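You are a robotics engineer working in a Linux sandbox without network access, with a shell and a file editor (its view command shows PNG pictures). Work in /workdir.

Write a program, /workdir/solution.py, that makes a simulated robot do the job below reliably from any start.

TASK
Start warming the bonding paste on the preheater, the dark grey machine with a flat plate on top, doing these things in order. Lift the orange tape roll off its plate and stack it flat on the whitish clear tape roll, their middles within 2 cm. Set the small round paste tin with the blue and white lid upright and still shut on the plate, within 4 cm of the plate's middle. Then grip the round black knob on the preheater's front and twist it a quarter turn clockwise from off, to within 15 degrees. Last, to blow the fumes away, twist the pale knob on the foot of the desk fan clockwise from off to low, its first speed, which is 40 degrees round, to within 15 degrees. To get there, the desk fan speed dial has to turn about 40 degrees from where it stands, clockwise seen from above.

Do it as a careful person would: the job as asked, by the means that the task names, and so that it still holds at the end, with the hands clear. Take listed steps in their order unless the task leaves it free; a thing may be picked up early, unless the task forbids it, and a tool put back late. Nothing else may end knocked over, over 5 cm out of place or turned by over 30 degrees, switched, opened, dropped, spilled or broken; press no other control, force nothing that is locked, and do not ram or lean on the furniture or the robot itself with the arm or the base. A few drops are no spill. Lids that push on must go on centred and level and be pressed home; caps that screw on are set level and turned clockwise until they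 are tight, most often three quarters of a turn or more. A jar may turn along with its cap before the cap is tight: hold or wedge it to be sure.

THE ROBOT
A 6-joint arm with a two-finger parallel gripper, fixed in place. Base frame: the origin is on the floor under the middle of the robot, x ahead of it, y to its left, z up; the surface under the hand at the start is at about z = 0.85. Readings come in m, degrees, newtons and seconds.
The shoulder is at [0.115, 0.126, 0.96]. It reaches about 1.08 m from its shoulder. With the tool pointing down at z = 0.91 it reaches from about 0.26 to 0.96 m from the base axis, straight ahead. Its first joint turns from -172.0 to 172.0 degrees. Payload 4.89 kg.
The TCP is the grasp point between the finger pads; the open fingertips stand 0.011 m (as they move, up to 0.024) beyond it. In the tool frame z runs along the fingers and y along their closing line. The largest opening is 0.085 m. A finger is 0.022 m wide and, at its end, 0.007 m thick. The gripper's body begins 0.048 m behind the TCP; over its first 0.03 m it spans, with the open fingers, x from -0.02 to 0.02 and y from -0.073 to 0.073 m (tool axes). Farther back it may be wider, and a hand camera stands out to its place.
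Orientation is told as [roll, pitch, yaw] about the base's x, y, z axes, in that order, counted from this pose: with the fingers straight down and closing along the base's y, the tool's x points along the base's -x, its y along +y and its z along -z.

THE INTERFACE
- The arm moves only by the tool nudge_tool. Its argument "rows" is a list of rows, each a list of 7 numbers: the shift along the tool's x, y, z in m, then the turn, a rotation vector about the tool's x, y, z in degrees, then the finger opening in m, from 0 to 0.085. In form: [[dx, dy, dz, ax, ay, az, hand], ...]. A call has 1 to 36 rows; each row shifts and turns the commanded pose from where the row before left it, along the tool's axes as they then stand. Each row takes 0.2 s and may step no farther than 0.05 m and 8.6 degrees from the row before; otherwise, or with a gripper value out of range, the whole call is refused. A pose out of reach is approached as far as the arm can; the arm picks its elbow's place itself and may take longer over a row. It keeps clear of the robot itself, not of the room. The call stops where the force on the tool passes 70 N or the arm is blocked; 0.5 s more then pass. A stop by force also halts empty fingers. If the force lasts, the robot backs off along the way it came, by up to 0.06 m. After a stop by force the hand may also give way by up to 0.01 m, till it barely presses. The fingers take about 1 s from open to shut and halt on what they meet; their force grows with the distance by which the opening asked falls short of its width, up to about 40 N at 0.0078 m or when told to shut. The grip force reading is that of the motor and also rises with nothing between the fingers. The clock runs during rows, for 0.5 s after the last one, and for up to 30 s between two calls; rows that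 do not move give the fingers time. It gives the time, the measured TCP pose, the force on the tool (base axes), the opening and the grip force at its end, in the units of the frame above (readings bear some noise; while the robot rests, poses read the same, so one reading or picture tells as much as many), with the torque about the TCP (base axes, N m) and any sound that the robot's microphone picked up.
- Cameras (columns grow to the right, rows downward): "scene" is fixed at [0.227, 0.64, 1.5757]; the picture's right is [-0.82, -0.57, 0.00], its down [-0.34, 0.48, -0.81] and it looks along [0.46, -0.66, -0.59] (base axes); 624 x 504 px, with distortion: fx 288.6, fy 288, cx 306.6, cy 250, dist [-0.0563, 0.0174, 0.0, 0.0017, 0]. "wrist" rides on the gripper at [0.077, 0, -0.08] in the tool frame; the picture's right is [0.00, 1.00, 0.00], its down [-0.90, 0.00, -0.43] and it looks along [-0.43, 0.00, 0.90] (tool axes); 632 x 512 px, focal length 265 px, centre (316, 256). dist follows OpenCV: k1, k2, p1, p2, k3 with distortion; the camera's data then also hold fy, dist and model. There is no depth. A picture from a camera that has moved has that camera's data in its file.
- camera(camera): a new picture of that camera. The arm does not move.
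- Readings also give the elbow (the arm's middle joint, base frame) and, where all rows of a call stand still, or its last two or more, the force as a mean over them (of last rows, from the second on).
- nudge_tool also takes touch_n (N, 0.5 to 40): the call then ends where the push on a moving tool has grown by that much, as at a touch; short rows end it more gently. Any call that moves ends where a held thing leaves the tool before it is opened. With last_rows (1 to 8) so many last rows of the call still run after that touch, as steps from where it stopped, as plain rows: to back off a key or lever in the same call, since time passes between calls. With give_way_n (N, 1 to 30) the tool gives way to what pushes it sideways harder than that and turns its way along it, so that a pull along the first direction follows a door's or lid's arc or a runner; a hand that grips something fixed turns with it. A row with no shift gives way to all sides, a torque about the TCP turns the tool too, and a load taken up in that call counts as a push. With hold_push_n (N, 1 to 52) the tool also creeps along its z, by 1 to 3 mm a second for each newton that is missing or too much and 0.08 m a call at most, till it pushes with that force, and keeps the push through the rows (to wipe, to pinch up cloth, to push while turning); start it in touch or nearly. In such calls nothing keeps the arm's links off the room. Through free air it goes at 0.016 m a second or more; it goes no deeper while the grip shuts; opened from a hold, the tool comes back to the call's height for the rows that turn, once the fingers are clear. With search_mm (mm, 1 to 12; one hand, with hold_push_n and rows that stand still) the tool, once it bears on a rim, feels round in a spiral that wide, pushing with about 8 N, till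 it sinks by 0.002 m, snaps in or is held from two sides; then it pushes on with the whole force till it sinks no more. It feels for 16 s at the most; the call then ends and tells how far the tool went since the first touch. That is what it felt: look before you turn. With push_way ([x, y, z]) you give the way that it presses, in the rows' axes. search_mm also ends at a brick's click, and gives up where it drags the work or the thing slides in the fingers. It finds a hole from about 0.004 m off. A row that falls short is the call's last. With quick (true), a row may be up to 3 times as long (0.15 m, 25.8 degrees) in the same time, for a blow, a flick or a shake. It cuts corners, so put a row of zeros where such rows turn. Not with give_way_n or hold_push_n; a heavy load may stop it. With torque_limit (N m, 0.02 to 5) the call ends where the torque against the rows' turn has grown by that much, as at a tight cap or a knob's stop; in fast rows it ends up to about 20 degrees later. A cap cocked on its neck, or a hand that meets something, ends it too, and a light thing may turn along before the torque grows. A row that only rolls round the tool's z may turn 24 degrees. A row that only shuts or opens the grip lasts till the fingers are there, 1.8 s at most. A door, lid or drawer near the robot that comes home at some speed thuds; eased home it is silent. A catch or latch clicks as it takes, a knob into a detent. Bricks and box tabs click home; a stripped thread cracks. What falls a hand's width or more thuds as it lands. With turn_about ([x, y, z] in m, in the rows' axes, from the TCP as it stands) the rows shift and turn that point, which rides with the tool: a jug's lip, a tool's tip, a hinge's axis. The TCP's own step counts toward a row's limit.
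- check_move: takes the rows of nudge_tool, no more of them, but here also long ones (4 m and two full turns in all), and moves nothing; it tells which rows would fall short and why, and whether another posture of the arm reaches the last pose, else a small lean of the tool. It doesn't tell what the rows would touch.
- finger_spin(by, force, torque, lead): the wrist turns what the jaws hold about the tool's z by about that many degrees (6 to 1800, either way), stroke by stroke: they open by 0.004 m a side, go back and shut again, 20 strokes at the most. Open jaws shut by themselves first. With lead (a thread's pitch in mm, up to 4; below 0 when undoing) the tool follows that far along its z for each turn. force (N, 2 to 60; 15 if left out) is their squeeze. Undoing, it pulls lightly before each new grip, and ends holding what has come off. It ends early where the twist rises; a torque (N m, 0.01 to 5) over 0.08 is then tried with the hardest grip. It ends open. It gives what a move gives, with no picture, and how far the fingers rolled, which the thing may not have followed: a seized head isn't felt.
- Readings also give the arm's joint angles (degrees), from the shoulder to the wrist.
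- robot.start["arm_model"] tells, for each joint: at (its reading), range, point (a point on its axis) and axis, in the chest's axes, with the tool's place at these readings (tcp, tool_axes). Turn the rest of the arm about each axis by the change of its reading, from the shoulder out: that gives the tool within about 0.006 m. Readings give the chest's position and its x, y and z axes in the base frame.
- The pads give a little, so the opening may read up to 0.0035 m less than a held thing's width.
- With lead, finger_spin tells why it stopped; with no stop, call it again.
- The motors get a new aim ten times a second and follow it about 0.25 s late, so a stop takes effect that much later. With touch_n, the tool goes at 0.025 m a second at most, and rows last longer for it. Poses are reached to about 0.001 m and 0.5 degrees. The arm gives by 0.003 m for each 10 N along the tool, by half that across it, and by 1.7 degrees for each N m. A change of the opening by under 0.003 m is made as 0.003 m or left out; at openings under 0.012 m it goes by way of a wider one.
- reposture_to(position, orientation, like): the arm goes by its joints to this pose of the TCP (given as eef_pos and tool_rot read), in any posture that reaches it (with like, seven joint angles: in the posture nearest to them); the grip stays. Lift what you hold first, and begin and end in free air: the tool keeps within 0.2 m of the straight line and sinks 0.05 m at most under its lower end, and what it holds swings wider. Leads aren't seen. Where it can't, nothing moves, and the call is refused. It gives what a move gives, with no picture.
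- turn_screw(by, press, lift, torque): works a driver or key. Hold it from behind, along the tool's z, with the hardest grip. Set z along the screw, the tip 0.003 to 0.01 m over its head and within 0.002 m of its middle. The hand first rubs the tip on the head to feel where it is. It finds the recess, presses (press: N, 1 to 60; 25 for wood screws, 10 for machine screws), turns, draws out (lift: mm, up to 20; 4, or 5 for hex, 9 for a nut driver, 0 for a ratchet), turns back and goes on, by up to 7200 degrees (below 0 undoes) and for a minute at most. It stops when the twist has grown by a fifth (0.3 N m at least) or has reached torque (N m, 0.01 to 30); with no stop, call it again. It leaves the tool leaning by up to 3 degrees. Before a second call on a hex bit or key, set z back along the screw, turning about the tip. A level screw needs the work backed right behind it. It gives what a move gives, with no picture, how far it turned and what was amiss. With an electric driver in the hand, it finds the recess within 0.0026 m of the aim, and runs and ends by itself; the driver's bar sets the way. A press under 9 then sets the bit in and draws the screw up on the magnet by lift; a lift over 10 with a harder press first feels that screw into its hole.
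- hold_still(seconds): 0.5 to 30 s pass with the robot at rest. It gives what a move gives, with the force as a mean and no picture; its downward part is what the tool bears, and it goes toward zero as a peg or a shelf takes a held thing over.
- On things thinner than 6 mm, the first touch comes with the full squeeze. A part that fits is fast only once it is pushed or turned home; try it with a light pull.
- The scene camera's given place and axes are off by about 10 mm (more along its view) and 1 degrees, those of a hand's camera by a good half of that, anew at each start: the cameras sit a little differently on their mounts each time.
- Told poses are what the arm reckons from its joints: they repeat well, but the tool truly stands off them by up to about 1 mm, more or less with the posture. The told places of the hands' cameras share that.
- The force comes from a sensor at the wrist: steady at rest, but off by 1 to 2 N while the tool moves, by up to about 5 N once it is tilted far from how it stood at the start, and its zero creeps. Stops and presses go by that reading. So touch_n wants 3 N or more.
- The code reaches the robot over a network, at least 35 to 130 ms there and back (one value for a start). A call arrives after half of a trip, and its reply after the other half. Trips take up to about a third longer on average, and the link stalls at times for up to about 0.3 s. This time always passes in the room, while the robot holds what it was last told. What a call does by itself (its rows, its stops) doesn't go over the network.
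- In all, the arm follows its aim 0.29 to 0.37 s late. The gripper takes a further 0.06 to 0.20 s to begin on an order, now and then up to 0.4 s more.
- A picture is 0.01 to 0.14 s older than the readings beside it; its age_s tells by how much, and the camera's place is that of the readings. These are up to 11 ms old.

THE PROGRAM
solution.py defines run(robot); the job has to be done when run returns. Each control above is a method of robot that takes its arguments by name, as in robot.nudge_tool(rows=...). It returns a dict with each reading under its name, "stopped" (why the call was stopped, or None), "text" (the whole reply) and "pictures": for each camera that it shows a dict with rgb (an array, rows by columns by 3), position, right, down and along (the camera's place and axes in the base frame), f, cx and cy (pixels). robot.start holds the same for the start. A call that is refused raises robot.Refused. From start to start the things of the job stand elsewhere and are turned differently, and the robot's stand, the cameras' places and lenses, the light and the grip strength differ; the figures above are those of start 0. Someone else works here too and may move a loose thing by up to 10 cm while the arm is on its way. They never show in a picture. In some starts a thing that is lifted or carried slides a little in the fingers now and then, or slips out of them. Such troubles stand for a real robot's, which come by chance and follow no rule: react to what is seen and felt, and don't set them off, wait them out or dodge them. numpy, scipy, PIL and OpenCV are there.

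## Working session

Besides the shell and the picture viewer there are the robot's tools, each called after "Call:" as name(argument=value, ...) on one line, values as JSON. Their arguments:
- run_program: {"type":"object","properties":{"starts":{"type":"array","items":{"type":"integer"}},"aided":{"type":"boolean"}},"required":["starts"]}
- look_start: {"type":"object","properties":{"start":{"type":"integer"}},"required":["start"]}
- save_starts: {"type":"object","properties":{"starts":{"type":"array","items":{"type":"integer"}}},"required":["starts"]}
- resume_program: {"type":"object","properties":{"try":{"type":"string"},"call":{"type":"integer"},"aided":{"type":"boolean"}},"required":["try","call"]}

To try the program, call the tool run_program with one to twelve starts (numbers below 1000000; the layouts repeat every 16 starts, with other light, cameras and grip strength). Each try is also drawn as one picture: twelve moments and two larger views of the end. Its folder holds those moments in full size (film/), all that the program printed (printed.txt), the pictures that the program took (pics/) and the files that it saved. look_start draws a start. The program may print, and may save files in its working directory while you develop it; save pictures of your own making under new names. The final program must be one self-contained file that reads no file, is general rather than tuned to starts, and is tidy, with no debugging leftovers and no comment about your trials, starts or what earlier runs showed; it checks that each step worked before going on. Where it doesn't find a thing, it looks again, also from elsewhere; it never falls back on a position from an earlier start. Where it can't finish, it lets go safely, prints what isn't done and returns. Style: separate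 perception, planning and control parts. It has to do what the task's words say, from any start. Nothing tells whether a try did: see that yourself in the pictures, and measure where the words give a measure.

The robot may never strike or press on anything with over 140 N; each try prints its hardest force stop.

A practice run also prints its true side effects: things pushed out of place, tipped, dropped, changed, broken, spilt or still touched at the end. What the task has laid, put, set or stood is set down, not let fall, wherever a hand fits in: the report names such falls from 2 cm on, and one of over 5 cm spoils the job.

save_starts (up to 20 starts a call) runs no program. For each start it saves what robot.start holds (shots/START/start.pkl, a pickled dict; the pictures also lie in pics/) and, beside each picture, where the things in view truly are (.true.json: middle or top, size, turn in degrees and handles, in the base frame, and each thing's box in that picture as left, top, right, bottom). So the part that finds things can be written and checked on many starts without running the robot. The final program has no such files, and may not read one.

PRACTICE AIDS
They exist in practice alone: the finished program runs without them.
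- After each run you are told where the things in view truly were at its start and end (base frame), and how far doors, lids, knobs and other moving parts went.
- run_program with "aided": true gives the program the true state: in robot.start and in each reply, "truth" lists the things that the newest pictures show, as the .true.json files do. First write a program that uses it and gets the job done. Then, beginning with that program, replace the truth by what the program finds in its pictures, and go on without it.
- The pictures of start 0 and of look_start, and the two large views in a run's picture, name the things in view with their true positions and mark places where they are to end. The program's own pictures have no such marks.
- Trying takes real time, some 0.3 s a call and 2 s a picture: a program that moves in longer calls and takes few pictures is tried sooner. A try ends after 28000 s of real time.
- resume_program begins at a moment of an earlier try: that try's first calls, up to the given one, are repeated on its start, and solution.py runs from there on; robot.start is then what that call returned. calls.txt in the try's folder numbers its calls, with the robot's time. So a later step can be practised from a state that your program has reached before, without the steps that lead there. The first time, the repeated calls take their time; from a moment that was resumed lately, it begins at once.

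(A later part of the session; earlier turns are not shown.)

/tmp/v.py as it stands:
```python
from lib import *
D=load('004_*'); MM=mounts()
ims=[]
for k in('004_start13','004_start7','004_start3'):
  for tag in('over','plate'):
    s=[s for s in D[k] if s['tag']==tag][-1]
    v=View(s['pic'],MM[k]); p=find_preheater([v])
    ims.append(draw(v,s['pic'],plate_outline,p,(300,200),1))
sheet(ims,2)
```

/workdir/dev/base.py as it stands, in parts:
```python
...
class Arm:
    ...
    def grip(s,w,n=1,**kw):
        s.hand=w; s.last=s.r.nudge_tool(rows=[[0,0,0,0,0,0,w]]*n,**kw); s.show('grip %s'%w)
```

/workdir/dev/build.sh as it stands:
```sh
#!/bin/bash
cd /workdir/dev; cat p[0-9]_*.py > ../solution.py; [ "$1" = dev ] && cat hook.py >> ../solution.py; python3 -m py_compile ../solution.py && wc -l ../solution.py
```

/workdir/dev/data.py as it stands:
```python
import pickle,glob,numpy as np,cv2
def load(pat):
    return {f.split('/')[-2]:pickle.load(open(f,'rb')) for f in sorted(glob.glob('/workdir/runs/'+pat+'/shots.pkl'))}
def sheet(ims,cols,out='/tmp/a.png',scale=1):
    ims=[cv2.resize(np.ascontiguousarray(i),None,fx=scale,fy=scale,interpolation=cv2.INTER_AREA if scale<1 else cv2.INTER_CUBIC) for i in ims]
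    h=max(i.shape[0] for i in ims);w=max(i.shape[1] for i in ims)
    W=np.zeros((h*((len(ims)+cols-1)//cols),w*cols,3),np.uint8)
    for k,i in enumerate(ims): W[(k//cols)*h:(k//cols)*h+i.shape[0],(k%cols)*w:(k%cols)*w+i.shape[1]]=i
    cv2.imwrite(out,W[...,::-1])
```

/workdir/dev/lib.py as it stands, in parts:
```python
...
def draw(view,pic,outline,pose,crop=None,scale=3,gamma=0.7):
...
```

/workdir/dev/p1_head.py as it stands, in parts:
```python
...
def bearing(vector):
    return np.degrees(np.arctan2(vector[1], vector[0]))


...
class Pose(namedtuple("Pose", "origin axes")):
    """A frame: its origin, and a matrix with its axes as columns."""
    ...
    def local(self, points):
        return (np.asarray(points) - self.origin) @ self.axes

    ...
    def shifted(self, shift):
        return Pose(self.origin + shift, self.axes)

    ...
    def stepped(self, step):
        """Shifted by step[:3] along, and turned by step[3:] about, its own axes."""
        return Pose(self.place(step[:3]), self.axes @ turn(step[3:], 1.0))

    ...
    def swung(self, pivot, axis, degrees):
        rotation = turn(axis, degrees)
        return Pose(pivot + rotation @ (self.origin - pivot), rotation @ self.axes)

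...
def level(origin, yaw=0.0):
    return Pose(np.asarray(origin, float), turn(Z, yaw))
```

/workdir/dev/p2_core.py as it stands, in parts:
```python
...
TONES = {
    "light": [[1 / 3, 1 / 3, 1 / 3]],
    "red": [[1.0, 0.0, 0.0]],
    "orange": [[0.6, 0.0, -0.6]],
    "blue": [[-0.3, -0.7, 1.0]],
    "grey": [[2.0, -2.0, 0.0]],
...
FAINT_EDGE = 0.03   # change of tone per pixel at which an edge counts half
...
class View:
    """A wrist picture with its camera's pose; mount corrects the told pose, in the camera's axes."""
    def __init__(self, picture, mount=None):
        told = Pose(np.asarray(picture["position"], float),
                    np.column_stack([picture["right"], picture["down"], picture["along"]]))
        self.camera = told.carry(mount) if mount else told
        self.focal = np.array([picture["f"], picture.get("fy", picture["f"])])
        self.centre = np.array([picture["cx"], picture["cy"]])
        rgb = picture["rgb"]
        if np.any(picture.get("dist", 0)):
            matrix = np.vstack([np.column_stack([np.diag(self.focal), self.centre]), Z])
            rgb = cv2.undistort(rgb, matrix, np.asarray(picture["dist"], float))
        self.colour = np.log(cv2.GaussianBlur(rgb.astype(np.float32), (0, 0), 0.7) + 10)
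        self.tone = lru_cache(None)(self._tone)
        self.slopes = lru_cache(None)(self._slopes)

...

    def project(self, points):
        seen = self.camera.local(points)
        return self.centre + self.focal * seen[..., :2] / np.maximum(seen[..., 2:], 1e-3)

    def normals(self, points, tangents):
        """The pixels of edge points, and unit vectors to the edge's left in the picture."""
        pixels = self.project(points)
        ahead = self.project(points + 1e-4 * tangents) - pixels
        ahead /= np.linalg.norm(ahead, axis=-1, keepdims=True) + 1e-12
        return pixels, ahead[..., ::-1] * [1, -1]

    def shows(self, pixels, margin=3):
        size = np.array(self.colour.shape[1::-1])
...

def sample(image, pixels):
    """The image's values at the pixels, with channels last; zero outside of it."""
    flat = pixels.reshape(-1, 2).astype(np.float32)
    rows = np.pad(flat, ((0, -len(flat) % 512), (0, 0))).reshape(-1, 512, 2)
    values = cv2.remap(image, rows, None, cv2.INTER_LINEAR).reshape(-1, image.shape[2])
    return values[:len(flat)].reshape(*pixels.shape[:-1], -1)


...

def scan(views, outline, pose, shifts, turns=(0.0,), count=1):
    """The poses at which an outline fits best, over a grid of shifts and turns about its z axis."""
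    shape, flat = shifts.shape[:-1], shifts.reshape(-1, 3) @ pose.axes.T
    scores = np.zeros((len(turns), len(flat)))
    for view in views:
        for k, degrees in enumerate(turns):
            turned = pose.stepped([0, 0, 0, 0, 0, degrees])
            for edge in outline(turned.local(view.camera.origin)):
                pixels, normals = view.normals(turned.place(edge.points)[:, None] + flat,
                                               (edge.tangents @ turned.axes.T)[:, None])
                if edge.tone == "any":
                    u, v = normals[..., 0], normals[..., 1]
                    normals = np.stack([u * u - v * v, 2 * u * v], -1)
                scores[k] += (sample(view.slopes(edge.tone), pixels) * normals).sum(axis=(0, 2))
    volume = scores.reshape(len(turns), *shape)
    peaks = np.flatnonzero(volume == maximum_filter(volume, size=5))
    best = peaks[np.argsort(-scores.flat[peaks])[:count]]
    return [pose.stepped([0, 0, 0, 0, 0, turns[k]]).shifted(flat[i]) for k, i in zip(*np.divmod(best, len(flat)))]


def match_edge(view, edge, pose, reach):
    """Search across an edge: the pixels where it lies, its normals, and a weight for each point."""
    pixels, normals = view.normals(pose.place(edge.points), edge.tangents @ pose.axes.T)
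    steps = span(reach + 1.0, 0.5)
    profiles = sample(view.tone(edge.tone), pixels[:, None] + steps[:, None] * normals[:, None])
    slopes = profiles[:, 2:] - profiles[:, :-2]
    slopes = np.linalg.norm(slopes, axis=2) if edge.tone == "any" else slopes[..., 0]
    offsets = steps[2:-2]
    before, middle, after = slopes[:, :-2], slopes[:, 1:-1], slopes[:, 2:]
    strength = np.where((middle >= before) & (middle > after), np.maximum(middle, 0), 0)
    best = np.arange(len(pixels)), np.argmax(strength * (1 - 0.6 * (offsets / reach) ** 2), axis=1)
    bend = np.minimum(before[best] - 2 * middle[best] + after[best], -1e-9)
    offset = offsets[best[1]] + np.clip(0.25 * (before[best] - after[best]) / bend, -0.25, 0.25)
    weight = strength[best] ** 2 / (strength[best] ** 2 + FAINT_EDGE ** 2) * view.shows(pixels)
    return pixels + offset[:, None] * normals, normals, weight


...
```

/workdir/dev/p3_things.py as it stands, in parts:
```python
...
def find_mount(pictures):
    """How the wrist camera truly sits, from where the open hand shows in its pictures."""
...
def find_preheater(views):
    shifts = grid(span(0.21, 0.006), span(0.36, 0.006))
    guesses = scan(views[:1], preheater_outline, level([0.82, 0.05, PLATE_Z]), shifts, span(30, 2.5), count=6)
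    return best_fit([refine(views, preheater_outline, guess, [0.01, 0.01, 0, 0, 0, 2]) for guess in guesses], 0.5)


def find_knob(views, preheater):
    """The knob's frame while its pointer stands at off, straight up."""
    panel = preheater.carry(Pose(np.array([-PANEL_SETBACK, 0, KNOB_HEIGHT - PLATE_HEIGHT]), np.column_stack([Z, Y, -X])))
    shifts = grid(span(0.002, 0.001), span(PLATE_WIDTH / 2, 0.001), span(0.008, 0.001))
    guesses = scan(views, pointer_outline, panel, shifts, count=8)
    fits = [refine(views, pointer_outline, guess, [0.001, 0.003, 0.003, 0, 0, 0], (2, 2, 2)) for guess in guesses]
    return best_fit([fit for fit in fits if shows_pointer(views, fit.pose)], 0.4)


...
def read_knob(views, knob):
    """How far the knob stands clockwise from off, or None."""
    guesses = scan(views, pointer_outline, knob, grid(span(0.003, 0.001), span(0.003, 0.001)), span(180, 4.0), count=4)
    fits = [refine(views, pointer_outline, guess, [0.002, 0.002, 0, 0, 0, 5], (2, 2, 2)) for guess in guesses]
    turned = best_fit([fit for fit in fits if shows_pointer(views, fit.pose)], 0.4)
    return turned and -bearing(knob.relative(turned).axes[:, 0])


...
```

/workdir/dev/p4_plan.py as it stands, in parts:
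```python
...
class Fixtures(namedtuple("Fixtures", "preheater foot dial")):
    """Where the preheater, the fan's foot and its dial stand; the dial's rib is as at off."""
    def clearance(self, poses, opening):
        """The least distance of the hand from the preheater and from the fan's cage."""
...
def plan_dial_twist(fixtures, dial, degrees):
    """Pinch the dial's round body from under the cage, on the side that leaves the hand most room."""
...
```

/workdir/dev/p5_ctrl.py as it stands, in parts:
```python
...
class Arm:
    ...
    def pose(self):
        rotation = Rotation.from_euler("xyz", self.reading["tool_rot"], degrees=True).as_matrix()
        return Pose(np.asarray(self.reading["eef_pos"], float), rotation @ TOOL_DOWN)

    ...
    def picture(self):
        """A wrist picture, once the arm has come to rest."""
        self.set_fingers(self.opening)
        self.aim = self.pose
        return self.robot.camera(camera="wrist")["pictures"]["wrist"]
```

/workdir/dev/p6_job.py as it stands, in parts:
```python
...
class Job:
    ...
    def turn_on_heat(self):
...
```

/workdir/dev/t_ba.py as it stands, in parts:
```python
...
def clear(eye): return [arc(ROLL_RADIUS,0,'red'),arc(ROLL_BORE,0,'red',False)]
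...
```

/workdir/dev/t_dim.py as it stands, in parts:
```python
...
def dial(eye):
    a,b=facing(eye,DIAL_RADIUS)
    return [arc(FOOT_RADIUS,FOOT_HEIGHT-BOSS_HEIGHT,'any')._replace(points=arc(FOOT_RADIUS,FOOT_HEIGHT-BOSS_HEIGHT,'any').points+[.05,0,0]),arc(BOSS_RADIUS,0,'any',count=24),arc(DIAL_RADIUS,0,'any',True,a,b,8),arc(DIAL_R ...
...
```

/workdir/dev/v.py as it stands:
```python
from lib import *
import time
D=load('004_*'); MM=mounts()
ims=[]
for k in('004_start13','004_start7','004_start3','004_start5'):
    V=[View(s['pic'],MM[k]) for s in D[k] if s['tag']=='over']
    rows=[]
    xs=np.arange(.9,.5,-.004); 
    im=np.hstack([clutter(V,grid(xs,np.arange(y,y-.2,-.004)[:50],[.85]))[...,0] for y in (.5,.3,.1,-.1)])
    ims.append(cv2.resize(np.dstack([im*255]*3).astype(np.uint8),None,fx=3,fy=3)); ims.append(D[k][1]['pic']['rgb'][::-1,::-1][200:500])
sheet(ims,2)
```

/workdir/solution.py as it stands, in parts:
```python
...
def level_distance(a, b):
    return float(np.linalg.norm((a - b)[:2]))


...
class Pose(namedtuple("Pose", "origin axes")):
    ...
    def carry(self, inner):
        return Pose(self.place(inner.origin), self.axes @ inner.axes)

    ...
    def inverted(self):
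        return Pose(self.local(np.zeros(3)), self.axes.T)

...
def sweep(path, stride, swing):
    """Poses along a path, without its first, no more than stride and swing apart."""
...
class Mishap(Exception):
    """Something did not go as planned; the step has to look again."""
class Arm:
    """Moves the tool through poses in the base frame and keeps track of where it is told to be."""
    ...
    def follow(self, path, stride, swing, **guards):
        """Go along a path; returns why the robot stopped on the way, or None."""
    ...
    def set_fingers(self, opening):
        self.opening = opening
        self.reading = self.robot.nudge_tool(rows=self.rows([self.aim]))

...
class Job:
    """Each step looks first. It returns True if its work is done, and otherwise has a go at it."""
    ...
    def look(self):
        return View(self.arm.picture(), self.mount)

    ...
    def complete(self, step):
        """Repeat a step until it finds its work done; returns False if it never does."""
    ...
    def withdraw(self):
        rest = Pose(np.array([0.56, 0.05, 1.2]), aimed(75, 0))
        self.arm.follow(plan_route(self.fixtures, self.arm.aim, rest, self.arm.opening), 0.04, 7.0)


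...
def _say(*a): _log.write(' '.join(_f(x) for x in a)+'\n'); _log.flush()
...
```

```bash
cd /workdir/dev; python3 - <<'E'
s=open('p2_core.py').read()
a=s.index('        self.tone = lru_cache'); b=s.index('    def project')
s=s[:a]+'''        self.known_slopes = {}

    def slopes(self, tone):
        """Softly saturated gradients of a tone; for "any", with their angle doubled."""
        if tone not in self.known_slopes:
            smooth = np.atleast_3d(cv2.GaussianBlur(toned(self.colour, tone), (0, 0), 1.0))
            dv, du = np.gradient(smooth, axis=(0, 1))
            power = (du ** 2 + dv ** 2).sum(axis=2, keepdims=True) + FAINT_EDGE ** 2
            self.known_slopes[tone] = (doubled(du, dv).sum(axis=2) / power if tone == "any"
                                       else np.dstack([du, dv]) / np.sqrt(power))
        return self.known_slopes[tone]

'''+s[b:]
s=s.replace('''def sample(image''','''def toned(colours, tone):
    return colours @ np.float32(TONES[tone]).T


def doubled(u, v):
    """Vectors with their angle doubled, so that opposite ones become alike."""
    return np.stack([u * u - v * v, 2 * u * v], axis=-1)


def sample(image''')
s=s.replace("profiles = sample(view.tone(edge.tone), pixels[:, None] + steps[:, None] * normals[:, None])","profiles = toned(sample(view.colour, pixels[:, None] + steps[:, None] * normals[:, None]), edge.tone)")
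a=s.index('def scan('); b=s.index('def match_edge')
s=s[:a]+'''def edge_scores(view, edge, pose, shifts):
    """For each of the shifts of a pose, how well the picture's gradients bear out an edge."""
    offsets = (shifts @ view.camera.axes).T.astype(np.float32)
    places = view.camera.local(pose.place(edge.points)).astype(np.float32)
    tangents = (edge.tangents @ pose.axes.T @ view.camera.axes).astype(np.float32)
    focal, centre = view.focal.astype(np.float32), view.centre.astype(np.float32)
    scores = np.zeros(len(shifts), np.float32)
    for place, (tx, ty, tz) in zip(places, tangents):
        x, y, depth = offsets + place[:, None]
        u, v = np.array([x, y]) / np.maximum(depth, 1e-3)
        nu, nv = ty - v * tz, u * tz - tx
        length = np.sqrt(nu * nu + nv * nv) + 1e-9
        nu, nv = doubled(nu / length, nv / length).T if edge.tone == "any" else (nu / length, nv / length)
        du, dv = sample(view.slopes(edge.tone), np.stack([centre[0] + focal[0] * u, centre[1] + focal[1] * v], axis=-1)).T
        scores += du * nu + dv * nv
    return scores


def scan(views, outline, pose, shifts, turns=(0.0,), count=1):
    """The poses at which an outline fits best, over a grid of shifts and turns about its z axis."""
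    flat = shifts.reshape(-1, 3) @ pose.axes.T
    poses = [pose.stepped([0, 0, 0, 0, 0, degrees]) for degrees in turns]
    scores = np.array([sum(edge_scores(view, edge, turned, flat) for view in views
                           for edge in outline(turned.local(view.camera.origin))) for turned in poses])
    volume = scores.reshape(len(poses), *shifts.shape[:-1])
    peaks = np.flatnonzero(volume == maximum_filter(volume, size=5))
    best = peaks[np.argsort(-scores.flat[peaks])[:count]]
    return [poses[k].shifted(flat[i]) for k, i in zip(*np.divmod(best, len(flat)))]


'''+s[b:]
s=s.replace('''    def normals(self, points, tangents):
        """The pixels of edge points, and unit vectors to the edge's left in the picture."""
        pixels = self.project(points)
        ahead = self.project(points + 1e-4 * tangents) - pixels
        ahead /= np.linalg.norm(ahead, axis=-1, keepdims=True) + 1e-12
        return pixels, ahead[..., ::-1] * [1, -1]

''','')
s=s.replace('''    pixels, normals = view.normals(pose.place(edge.points), edge.tangents @ pose.axes.T)
''','''    pixels = view.project(pose.place(edge.points))
    ahead = view.project(pose.place(edge.points + 1e-4 * edge.tangents)) - pixels
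    normals = ahead[:, ::-1] * [1, -1] / (np.linalg.norm(ahead, axis=1, keepdims=True) + 1e-12)
''')
open('p2_core.py','w').write(s)
E
python3 v.py; cd ../runs; sed -n '/> twist preh/,/> turn_on_fan/p' 006_start124/log.txt | cut -c1-170 | head -30; grep -B7 -A8 "^!  pick_up" 006_start12[24]/log.txt 006_start117/log.txt -h | grep -E "fit|>|!" | cut -c1-150
```

```text
base 130
mount 155 MB 0.3 s [-0.0002  0.001  -0.0005]
pre 158 MB 0.6 s [0.8773 0.1536 0.928 ]
foot 158 MB 0.2 s [ 0.9189 -0.1854  0.85  ]
clear 166 MB 0.3 s [0.6667 0.2415 0.85  ]
orange 182 MB 1.8 s [0.9333 0.1275 0.928 ]
tin 184 MB 0.8 s [0.6567 0.0394 0.85  ]
> twist preheater's knob [0.7965 0.0578 0.8930 t46.6 y-165.8] 86.1180
    155.2000 follow [0.7665, 0.0294, 0.9653] [0.0, -34.4, 19.9] F [0.2, -0.3, -0.9] T [0.07, -0.03, 0.03] o 0.0851 0.0000 
    157.9000 follow [0.7644, 0.0803, 0.9171] [-44.8, -14.7, 14.5] F [-0.9, 1.1, -2.4] T [-0.32, -0.21, 0.07] o 0.0451 0.0000 
    161.8000 follow [0.7971, 0.058, 0.8934] [-44.7, -14.6, 14.5] F [-1.2, 1.4, -2.5] T [-0.36, -0.24, 0.07] o 0.0451 0.2000 
    161.8000 feel [0.7971, 0.058, 0.8934] [-44.7, -14.6, 14.5] F [-1.2, 1.4, -2.5] T [-0.36, -0.24, 0.07] o 0.0451 0.2000 0.0000
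    163.3000 set_fingers [0.7969, 0.0586, 0.8933] [-44.6, -14.6, 14.5] F [-1.1, 3.7, -2.6] T [-0.35, -0.23, 0.08] o 0.0260 21.9000 
    168.4000 follow [0.7974, 0.0407, 0.8934] [45.1, -14.5, -13.4] F [0.0, 1.3, -1.2] T [0.13, 0.22, 0.23] o 0.0260 21.8000 
> let_go 0.0450
    169.8000 set_fingers [0.7975, 0.0399, 0.8933] [45.1, -14.5, -13.4] F [1.4, -1.2, 0.2] T [0.08, 0.18, 0.2] o 0.0456 0.1000 
    171.1000 follow [0.7653, 0.0174, 0.9176] [45.1, -14.5, -13.5] F [1.7, -1.6, 0.1] T [0.16, 0.21, 0.22] o 0.0456 0.0000 
> turn_on_heat
    172.2000 follow [0.7652, 0.0174, 0.9946] [45.0, -14.5, -13.5] F [1.0, -1.4, 0.2] T [0.12, 0.13, 0.16] o 0.0456 0.0000 
    174.7000 follow [0.7668, 0.0676, 0.9569] [0.4, -34.4, -19.9] F [-0.4, 0.3, -1.2] T [-0.05, -0.14, 0.02] o 0.0851 0.1000 
    175.6000 set_fingers [0.767, 0.0675, 0.9568] [0.4, -34.4, -19.9] F [-0.4, 0.4, -1.2] T [-0.07, -0.13, 0.02] o 0.0851 0.0000 
  pic 27
    176.6000 follow [0.7668, 0.0675, 0.9655] [0.4, -34.4, -19.9] F [-0.7, 0.2, -1.8] T [-0.06, -0.21, 0.0] o 0.0851 0.0000 
    178.8000 follow [0.7669, 0.0299, 0.9558] [0.0, -34.4, 20.3] F [0.8, -0.3, -0.5] T [0.05, 0.07, 0.06] o 0.0851 0.0000 
    179.7000 set_fingers [0.7669, 0.0299, 0.9555] [0.0, -34.4, 20.2] F [0.6, -0.3, -0.5] T [0.05, 0.05, 0.05] o 0.0851 0.0000 
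  pic 28
  fit read_knob [0.8192 0.0490 0.8840 t90.0 y-89.8] sup 0.60 2nd 0.00
> turn_on_fan
> pick_up [0.8803 0.2622 0.9280 t0.0 y0.0] [0.6235 0.2670 0.8620 t0.0 y0.0] [0.0000 -0.0420 0.0270 t0.0 y180.0]
  fit find_lying:orange_outline [0.8417 0.1966 0.9280 t0.0 y0.0] sup 0.85 2nd 0.24
!  pick_up the orange tape roll has been moved
!  stack_rolls the orange tape roll has been moved
> free_hand
> let_go 0.0300
> stack_rolls
> pick_up [0.8920 0.0561 0.9268 t1.4 y0.0] [0.6924 0.1482 0.8620 t0.0 y0.0] [0.0000 0.0420 0.0270 t0.0 y180.0]
  fit find_lying:orange_outline [0.9466 0.1187 0.9280 t0.0 y0.0] sup 0.59 2nd 0.24
!  pick_up the orange tape roll has been moved
!  stack_rolls the orange tape roll has been moved
> free_hand
> let_go 0.0300
> stack_rolls
> pick_up [0.8508 0.1507 0.9280 t0.0 y0.0] [0.5691 0.1497 0.8620 t0.0 y0.0] [0.0000 0.0420 0.0270 t0.0 y180.0]
  fit find_lying:orange_outline [0.8778 0.0879 0.9280 t0.0 y0.0] sup 0.84 2nd 0.28
!  pick_up the orange tape roll has been moved
!  stack_rolls the orange tape roll has been moved
> free_hand
> let_go 0.0300
> stack_rolls
```

```bash
cd /workdir/dev; ls ../runs/006_start124/pics | head -5; cat ../runs/006_start124/pics/$(ls ../runs/006_start124/pics | grep json | tail -1); cat >> lib.py <<'E'
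import json,re
def runpics(run):
    out=[]
    for f in sorted(glob.glob('/workdir/runs/%s/pics/*wrist.png'%run)):
        p=json.load(open(f[:-4]+'.json')); p['rgb']=cv2.imread(f)[...,::-1].copy(); p['file']=f; out.append(p)
    return out
def runmount(run):
    P=runpics(run); P=[p for p in P if not p['file'].endswith('000_wrist.png')]
    return P,find_mount(P[:3])
E
grep -n -E "pic|knob" ../runs/006_start124/log.txt | tail -22 | head -14
```

```text
000_scene.json
000_scene.png
000_wrist.json
000_wrist.png
003_wrist.json
{"position": [0.5668, 0.0957, 1.0348], "right": [-0.3733, 0.9277, -0.0009], "down": [0.7318, 0.295, 0.6144], "along": [0.5703, 0.2287, -0.789], "f": 265.4, "cx": 316.0, "cy": 256.0, "age_s": 0.036}139:  pic 20
148:  pic 21
161:  pic 22
165:  pic 23
171:  pic 24
172:  fit find_knob [0.8195 0.0483 0.8831 t90.0 y0.0] sup 0.60 2nd 0.00
176:  pic 25
180:  pic 26
181:  fit find_knob [0.8192 0.0488 0.8833 t90.0 y0.0] sup 0.65 2nd 0.00
182:  fit read_knob [0.8192 0.0499 0.8835 t90.0 y-89.8] sup 0.80 2nd 0.00
183:> twist preheater's knob [0.7965 0.0578 0.8930 t46.6 y-165.8] 86.1180
197:  pic 27
201:  pic 28
202:  fit read_knob [0.8192 0.0490 0.8840 t90.0 y-89.8] sup 0.60 2nd 0.00
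```

```bash
cd /workdir/dev; cat > v.py <<'E'
from lib import *
P,M=runmount('006_start124')
k=Pose(np.array([.8192,.0488,.8833]),np.column_stack([Z,Y,-X]))
ims=[]
for i in (23,24,25,26,27):
    v=View(P[i],M); ims.append(draw(v,P[i],pointer_outline,k.stepped([0,0,0,0,0,-90*(i>25)]),(40,40),5))
sheet(ims,3)
E
python3 v.py
```

```text
(no output)
```

View /tmp/a.png

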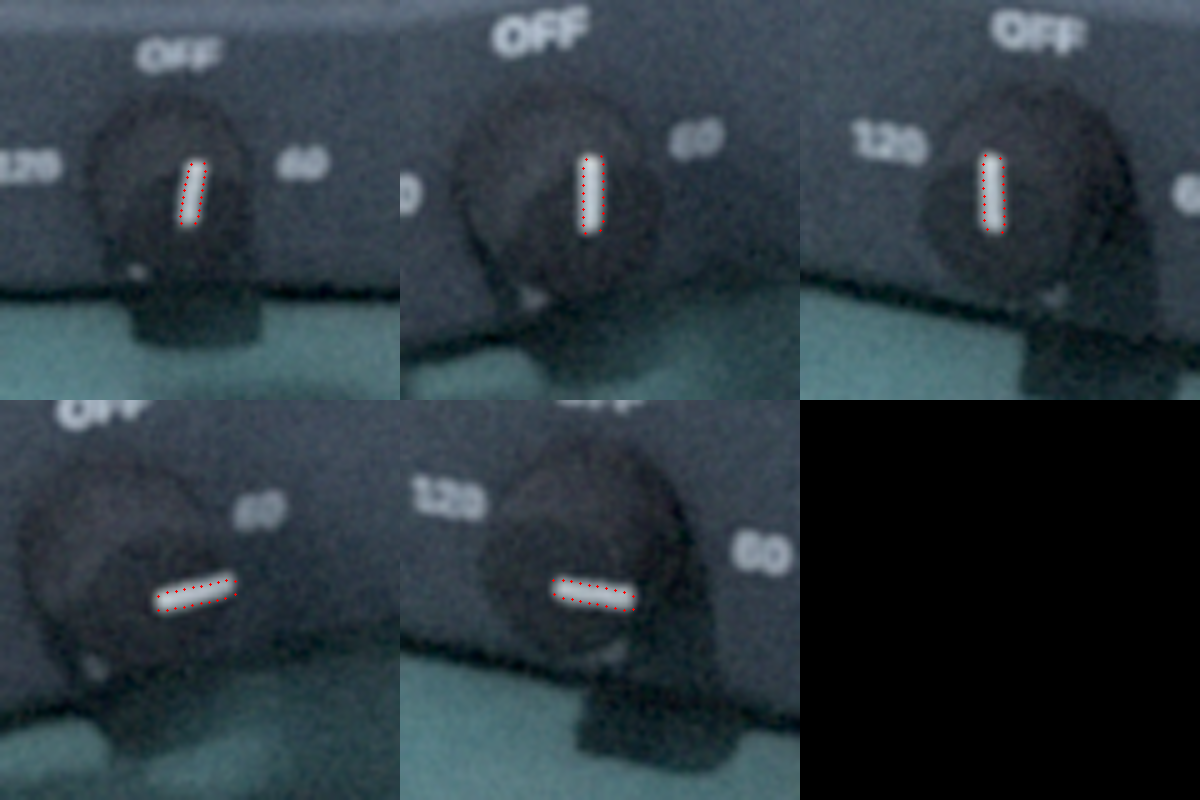

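```bash
cd /workdir/dev; sed -i 's/^POINTER_LENGTH, POINTER_WIDTH = .*/POINTER_LENGTH, POINTER_WIDTH = 0.0114, 0.0034/' p1_head.py; sed -i 's/\[0.001, 0.003, 0.003, 0, 0, 0\], (2, 2, 2))/[0.001, 0.003, 0.003, 0, 0, 0], (3, 4, 4))/; s/\[0.002, 0.002, 0, 0, 0, 5\], (2, 2, 2))/[0.002, 0.002, 0, 0, 0, 5], (3, 4, 4))/' p3_things.py; cat > t_knob.py <<'E'
from lib import *
import lib,sys
bf=lib.best_fit; log=[]
def spy(fits,least):
    log.append(round(max([f.support for f in fits],default=0),2)); return bf(fits,least)
lib.best_fit=spy
for d in sorted(sum([glob.glob('/workdir/runs/'+p) for p in sys.argv[1:]],[])):
    L=open(d+'/log.txt').read()
    if 'turn_on_heat' not in L: continue
    n=int(re.search(r'> turn_on_heat.*?pic (\d+)',L,re.S)[1])-1
    P,M=runmount(d.split('/')[-1]); V=[View(p,M) for p in P[:3][::-1]]; pre=find_preheater(V)
    V=[View(p,M) for p in P[n:n+5]]; log.clear()
    r=find_knob(V[:1],pre); k=find_knob(V[1:3],pre)
    print(d[-8:],(r.origin-k.origin).round(4),k.origin.round(4),round(read_knob(V[1:3],k),1),round(read_knob(V[3:5],k),1),log)
E
python3 t_knob.py '005*' '006*'
```

```text
start100 [ 0.004  -0.0017 -0.0023] [0.7695 0.0995 0.8844] -0.3 90.5 [1.0, 1.0, 1.0, 1.0]
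start105 [ 0.0043 -0.0015 -0.0025] [7.702e-01 7.000e-04 8.845e-01] 0.4 90.9 [1.0, 1.0, 1.0, 1.0]
start112 [ 0.0013 -0.0007 -0.0006] [7.710e-01 8.000e-04 8.847e-01] -0.1 91.0 [1.0, 1.0, 1.0, 1.0]
start113 [ 0.002  -0.0011 -0.0018] [0.7684 0.05   0.8838] -0.0 91.1 [1.0, 1.0, 1.0, 1.0]
start114 [-0.0016  0.0002  0.0003] [0.7704 0.0486 0.8838] 0.1 89.3 [1.0, 1.0, 1.0, 1.0]
start115 [ 0.003  -0.001  -0.0021] [0.7698 0.0984 0.8849] 0.5 90.8 [1.0, 1.0, 1.0, 0.99]
start118 [ 0.0038 -0.0012 -0.0025] [ 0.8185 -0.0011  0.8844] -0.1 91.2 [1.0, 1.0, 1.0, 1.0]
start119 [ 0.0035 -0.0012 -0.0022] [0.7697 0.1001 0.8842] 0.2 91.6 [1.0, 1.0, 1.0, 1.0]
start120 [-0.0015 -0.      0.0012] [0.7695 0.0488 0.8846] -0.2 90.5 [1.0, 1.0, 1.0, 0.97]
start122 [ 0.0027 -0.0008 -0.002 ] [0.7697 0.0489 0.884 ] 0.4 90.2 [1.0, 1.0, 1.0, 1.0]
start124 [ 0.0001 -0.0001 -0.0002] [0.8192 0.0492 0.8834] 0.1 87.3 [1.0, 1.0, 1.0, 0.97]
start125 [-0.0026  0.0002  0.0018] [0.8204 0.0502 0.884 ] 0.0 89.1 [1.0, 1.0, 1.0, 1.0]
```

```bash
cd /workdir/dev; sed -i 's/shows_pointer(views, fit.pose)\], 0.4)/shows_pointer(views, fit.pose)], 0.6)/' p3_things.py; ./build.sh dev; cat > v.py <<'E'
from lib import *
import lib
F=Fixtures(level([.88,.155,.928]),level([.92,-.184,.85]),level([.861,-.1575,.885],-25))
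far=level([5,5,0])
for az in range(25,-50,-5):
    p=plan_dial_twist(F,F.dial,0).grip; p=p.swung(F.dial.origin,Z,az-bearing(p.axes[:,2]))
    print(az,'pre %.3f cage %.3f'%(F._replace(dial=far).clearance([p],.05),F._replace(preheater=far).clearance([p],.05)))
p=plan_dial_twist(F,F.dial,46); print(bearing(p.grip.axes[:,2]))
E
python3 v.py
```

```text
1078 ../solution.py
25 pre 0.057 cage -0.012
20 pre 0.055 cage -0.007
15 pre 0.051 cage -0.002
10 pre 0.048 cage 0.002
5 pre 0.045 cage 0.007
0 pre 0.042 cage 0.011
-5 pre 0.037 cage 0.015
-10 pre 0.033 cage 0.017
-15 pre 0.029 cage 0.018
-20 pre 0.026 cage 0.020
-25 pre 0.023 cage 0.021
-30 pre 0.020 cage 0.020
-35 pre 0.009 cage 0.018
-40 pre 0.001 cage 0.017
-45 pre -0.008 cage 0.015
8.0
```

Call:
run_program(starts=[13,117,123])

```text
start 13: the program ran to its end; ended at 180 s after 146 calls; force stops 0; side effects: none; picture: runs/007_start13/film.png
truly, at the start (base frame, m): heat tape roll middle [0.942, 0.2, 0.933], turned 162.0 degrees; clear tape roll middle [0.742, 0.259, 0.856], turned -107.0 degrees; bonding paste tin middle [0.707, -0.01, 0.858], turned -90.0 degrees; preheater plate top [0.93, 0.105, 0.928], turned -90.0 degrees; preheater dial middle [0.811, 0.05, 0.884], turned to 0.0 degrees (shut 0.0, open 270.0); desk fan speed dial middle [0.911, -0.207, 0.897], turned to 0.0 degrees (shut 0.0, open 120.0); rubber stamp middle [0.64, -0.15, 0.889], turned -80.0 degrees; paste tin lid middle [0.707, -0.01, 0.865], turned -90.0 degrees
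truly, at the end (base frame, m): heat tape roll middle [0.741, 0.259, 0.867], turned 166.0 degrees; clear tape roll middle [0.742, 0.259, 0.856], turned -107.0 degrees; bonding paste tin middle [0.929, 0.102, 0.936], turned -90.0 degrees; preheater plate top [0.93, 0.105, 0.928], turned -90.0 degrees; preheater dial middle [0.811, 0.05, 0.884], turned to 90.3 degrees (shut 0.0, open 270.0); desk fan speed dial middle [0.911, -0.207, 0.897], turned to 47.7 degrees (shut 0.0, open 120.0); rubber stamp middle [0.64, -0.15, 0.889], turned -80.0 degrees
truly, parts that move: preheater dial turns from 0 (shut) to 270 (open) degrees: 0 at the start, 0 to 90.3 on the way, 90.3 at the end; desk fan speed dial turns from 0 (shut) to 120 (open) degrees: 0 at the start, 0 to 47.7 on the way, 47.7 at the end; desk fan vanes turns from 0 (shut) to 180 (open) degrees: -0 at the start, -0 to 45282.3 on the way, 45282.3 at the end; test button slides from 0 (shut) to 3 (open) mm: -0 at the start, -0 to -0 on the way, -0 at the end; tester lid turns from 0 (shut) to 100 (open) degrees: 100 at the start, 100 to 100 on the way, 100 at the end
The job is done.

start 117: the program ran to its end; ended at 190 s after 134 calls; force stops 0; side effects: none; picture: runs/007_start117/film.png
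truly, at the start (base frame, m): heat tape roll middle [0.851, 0.15, 0.933], turned 103.0 degrees; clear tape roll middle [0.569, 0.15, 0.856], turned -82.0 degrees; bonding paste tin middle [0.657, -0.06, 0.858], turned -90.0 degrees; preheater plate top [0.88, 0.055, 0.928], turned -90.0 degrees; preheater dial middle [0.761, 0.0, 0.884], turned to 0.0 degrees (shut 0.0, open 270.0); desk fan speed dial middle [0.861, -0.257, 0.897], turned to 0.0 degrees (shut 0.0, open 120.0); rubber stamp middle [0.59, -0.2, 0.889], turned -80.0 degrees; ink pad middle [0.62, -0.34, 0.858], turned -90.0 degrees; paste tin lid middle [0.657, -0.06, 0.865], turned -90.0 degrees; desk fan vanes middle [0.887, -0.269, 1.115], turned to -0.0 degrees (shut 0.0, open 180.0)
truly, at the end (base frame, m): heat tape roll middle [0.568, 0.151, 0.867], turned 103.0 degrees; clear tape roll middle [0.569, 0.15, 0.856], turned -82.0 degrees; bonding paste tin middle [0.876, 0.055, 0.936], turned -90.0 degrees; preheater plate top [0.88, 0.055, 0.928], turned -90.0 degrees; preheater dial middle [0.761, 0.0, 0.884], turned to 90.3 degrees (shut 0.0, open 270.0); desk fan speed dial middle [0.861, -0.257, 0.897], turned to 46.2 degrees (shut 0.0, open 120.0); paste tin lid middle [0.876, 0.055, 0.943], turned -90.0 degrees; rubber stamp middle [0.59, -0.2, 0.889], turned -80.0 degrees; preheater middle [0.877, 0.055, 0.889], turned -90.0 degrees
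truly, parts that move: preheater dial turns from 0 (shut) to 270 (open) degrees: 0 at the start, 0 to 90.3 on the way, 90.3 at the end; desk fan speed dial turns from 0 (shut) to 120 (open) degrees: 0 at the start, 0 to 46.2 on the way, 46.2 at the end; desk fan vanes turns from 0 (shut) to 180 (open) degrees: -0 at the start, -0 to 51875.4 on the way, 51875.4 at the end; test button slides from 0 (shut) to 3 (open) mm: -0 at the start, -0 to -0 on the way, -0 at the end; tester lid turns from 0 (shut) to 100 (open) degrees: 100 at the start, 100 to 100 on the way, 100 at the end
The job is done.

start 123: the program ran to its end; ended at 186 s after 133 calls; force stops 0; side effects: none; picture: runs/007_start123/film.png
truly, at the start (base frame, m): heat tape roll middle [0.866, -0.033, 0.933], turned 49.0 degrees; clear tape roll middle [0.558, 0.199, 0.856], turned -171.0 degrees; preheater plate top [0.88, 0.055, 0.928], turned -90.0 degrees; preheater dial middle [0.761, 0.0, 0.884], turned to 0.0 degrees (shut 0.0, open 270.0); desk fan speed dial middle [0.861, -0.257, 0.897], turned to 0.0 degrees (shut 0.0, open 120.0)
truly, at the end (base frame, m): heat tape roll middle [0.557, 0.199, 0.867], turned 50.0 degrees; clear tape roll middle [0.558, 0.199, 0.856], turned -171.0 degrees; bonding paste tin middle [0.875, 0.052, 0.936], turned -90.0 degrees; preheater plate top [0.88, 0.055, 0.928], turned -90.0 degrees; preheater dial middle [0.761, 0.0, 0.884], turned to 89.9 degrees (shut 0.0, open 270.0); desk fan speed dial middle [0.861, -0.257, 0.897], turned to 46.8 degrees (shut 0.0, open 120.0); paste tin lid middle [0.875, 0.052, 0.943], turned -90.0 degrees; rubber stamp middle [0.59, -0.2, 0.889], turned -80.0 degrees; preheater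 middle [0.877, 0.055, 0.889], turned -90.0 degrees
truly, parts that move: preheater dial turns from 0 (shut) to 270 (open) degrees: 0 at the start, 0 to 89.9 on the way, 89.9 at the end; desk fan speed dial turns from 0 (shut) to 120 (open) degrees: 0 at the start, 0 to 46.8 on the way, 46.8 at the end; desk fan vanes turns from 0 (shut) to 180 (open) degrees: -0 at the start, -0 to 45636 on the way, 45636 at the end; test button slides from 0 (shut) to 3 (open) mm: -0 at the start, -0 to -0 on the way, -0 at the end
The job is done.
```

```bash
cd /workdir/dev; grep -n -A6 "> twist fan" ../runs/007_start117/log.txt | cut -c1-150; t=$(grep -A6 "> twist fan" ../runs/007_start117/log.txt | grep " feel " | awk '{printf "%.1f",$1}'); grep " $t s" ../runs/007_start117/calls.txt; cat p[0-9]_*.py > ../solution.py; cat >> ../solution.py <<'E'
def run(robot):
    a=Arm(robot); a.opening=.05; piv=np.array([.861,-.2575,.885]); g=a.aim
    for goal in (-60,45):
        az=bearing(a.aim.axes[:,2]); f0=np.array(a.reading['contact_force'])
        path=[a.aim.swung(piv,Z,(goal-az)*s) for s in np.linspace(0,1,36)[1:]]
        r=a.follow(path,.02,5,touch_n=3)
        print(goal,r,a.reading['tool_rot'],a.reading['eef_pos'],a.reading['contact_force'],a.reading['torque'],f0)
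        az=bearing(a.aim.axes[:,2]); a.follow([a.aim.swung(piv,Z,(-15-az)*s) for s in np.linspace(0,1,12)[1:]],.02,5)
E
```

```text
170:> twist fan's dial [0.8520 -0.2589 0.9131 t45.0 y-172.0] 46.0000
171-    147.4000 follow [0.7689, -0.2658, 1.0061] [-0.4, -29.2, 5.0] F [-2.0, -0.5, 1.2] T [0.05, -0.15, 0.02] o 0.0851 0.1000 
172-    149.5000 follow [0.7995, -0.2661, 0.9656] [0.2, -45.1, 8.2] F [-2.0, -3.0, 1.3] T [0.29, -0.04, 0.27] o 0.0504 0.2000 
173-    155.3000 follow [0.8523, -0.2584, 0.9136] [0.4, -45.2, 8.0] F [-2.4, -2.6, 1.9] T [0.21, -0.04, 0.21] o 0.0504 0.1000 
174-    155.3000 feel [0.8523, -0.2584, 0.9136] [0.4, -45.2, 8.0] F [-2.4, -2.6, 1.9] T [0.21, -0.04, 0.21] o 0.0504 0.1000 0.0000
175-    156.9000 set_fingers [0.8523, -0.2589, 0.9135] [0.3, -45.2, 8.1] F [-2.5, -5.3, 1.7] T [0.21, -0.08, 0.2] o 0.0308 30.3000 
176-    160.1000 follow [0.8539, -0.2527, 0.9138] [0.5, -45.3, -38.0] F [0.3, -5.2, 4.4] T [0.42, -0.07, 0.36] o 0.0308 30.2000 
110 155.3 s nudge_tool
```

Call:
resume_program(try="007_start117", call=110)

```text
start 117: the program ran to its end; ended at 174 s after 4 calls; force stops 0; side effects: none; picture: runs/008_start117/film.png
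truly, at the start (base frame, m): heat tape roll middle [0.851, 0.15, 0.933], turned 103.0 degrees; clear tape roll middle [0.569, 0.15, 0.856], turned -82.0 degrees; bonding paste tin middle [0.657, -0.06, 0.858], turned -90.0 degrees; preheater plate top [0.88, 0.055, 0.928], turned -90.0 degrees; preheater dial middle [0.761, 0.0, 0.884], turned to 0.0 degrees (shut 0.0, open 270.0); desk fan speed dial middle [0.861, -0.257, 0.897], turned to 0.0 degrees (shut 0.0, open 120.0); rubber stamp middle [0.59, -0.2, 0.889], turned -80.0 degrees; ink pad middle [0.62, -0.34, 0.858], turned -90.0 degrees; paste tin lid middle [0.657, -0.06, 0.865], turned -90.0 degrees; desk fan vanes middle [0.887, -0.269, 1.115], turned to -0.0 degrees (shut 0.0, open 180.0)
truly, at the end (base frame, m): heat tape roll middle [0.568, 0.151, 0.867], turned 103.0 degrees; clear tape roll middle [0.569, 0.15, 0.856], turned -82.0 degrees; bonding paste tin middle [0.876, 0.055, 0.936], turned -90.0 degrees; preheater plate top [0.88, 0.055, 0.928], turned -90.0 degrees; preheater dial middle [0.761, 0.0, 0.884], turned to 90.3 degrees (shut 0.0, open 270.0); desk fan speed dial middle [0.861, -0.257, 0.897], turned to 0.0 degrees (shut 0.0, open 120.0); desk fan middle [0.924, -0.287, 1.049], turned -115.0 degrees; desk fan vanes middle [0.887, -0.269, 1.115], turned to -0.0 degrees (shut 0.0, open 180.0); desk fan cord middle [1.061, -0.253, 0.865]; desk fan plug middle [1.118, -0.22, 0.95], turned -90.0 degrees; rubber stamp middle [0.59, -0.2, 0.889], turned -80.0 degrees; ink pad middle [0.62, -0.34, 0.858], turned -90.0 degrees; preheater middle [0.877, 0.055, 0.889], turned -90.0 degrees; paste tin lid middle [0.876, 0.055, 0.943], turned -90.0 degrees
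truly, parts that move: preheater dial turns from 0 (shut) to 270 (open) degrees: 0 at the start, 0 to 90.3 on the way, 90.3 at the end; desk fan speed dial turns from 0 (shut) to 120 (open) degrees: 0 at the start, 0 to 0 on the way, 0 at the end; desk fan vanes turns from 0 (shut) to 180 (open) degrees: -0 at the start, -0 to -0 on the way, -0 at the end; test button slides from 0 (shut) to 3 (open) mm: -0 at the start, -0 to -0 on the way, -0 at the end; tester lid turns from 0 (shut) to 100 (open) degrees: 100 at the start, 100 to 100 on the way, 100 at the end
-60 stopped in row 30: the force on the tool changed by as much as was asked; the commanded pose now lies on the row's line, as far along as the tool got [0.3, -45.1, -45.4] [0.8542, -0.2521, 0.9137] [-2.6, -2.4, 2.8] [0.44, -0.07, 0.35] [-2.4 -2.6  1.9]
45 stopped in row 25: the force on the tool changed by as much as was asked; the commanded pose now lies on the row's line, as far along as the tool got [-0.2, -45.0, 23.0] [0.8518, -0.2621, 0.9131] [-1.8, -2.3, 0.4] [0.22, -0.12, 0.13] [-2.5 -2.   2.4]
```

```bash
cd /workdir/dev; cat > inject.py <<'E'

# ---- dev fault injection ----
import random
_rng=random.Random()
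_left={'orange tape roll':1,'paste tin':1}
_job=[None]
_mv=Arm.move
def _move(self,*path,stride=.04):
    j=_job[0]
    if j and j.load and _left[j.load.thing.name] and level_distance(self.aim.origin,path[-1].origin)>.1:
        th=j.load.thing; _left[th.name]-=1
        want=-.1+(_rng.uniform(*RANGE[th.name]))
        ps=sweep([self.aim,*path],stride,7); xs=[j.fixtures.preheater.local(p.carry(j.load.grip.inverted()).origin)[0] for p in ps]
        k=max(1,int(np.argmin(np.abs(np.array(xs)-want))))
        fine=sweep([ps[k-1],ps[min(k+1,len(ps)-1)]],.004,7); xf=[j.fixtures.preheater.local(p.carry(j.load.grip.inverted()).origin)[0] for p in fine]
        end=fine[int(np.argmin(np.abs(np.array(xf)-want)))]
        _mv(self,end,stride=stride)
        print('DROP',th.name[:6],round(want+.1,3)); _say('DROP',th.name,float(want+.1))
        self.set_fingers(th.width+.006); self.set_fingers(0.0)
        raise Mishap('injected')
    _mv(self,*path,stride=stride)
Arm.move=_move
RANGE={'orange tape roll':(-.08,.02),'paste tin':(-.07,.01)}
def run(robot):
    job=_job[0]=Job(robot)
    print([job.complete(s) for s in(job.survey,job.stack_rolls,job.place_tin)])
    job.withdraw(); job.look()
E
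./build.sh dev; cat inject.py >> ../solution.py
```

```text
1078 ../solution.py
```

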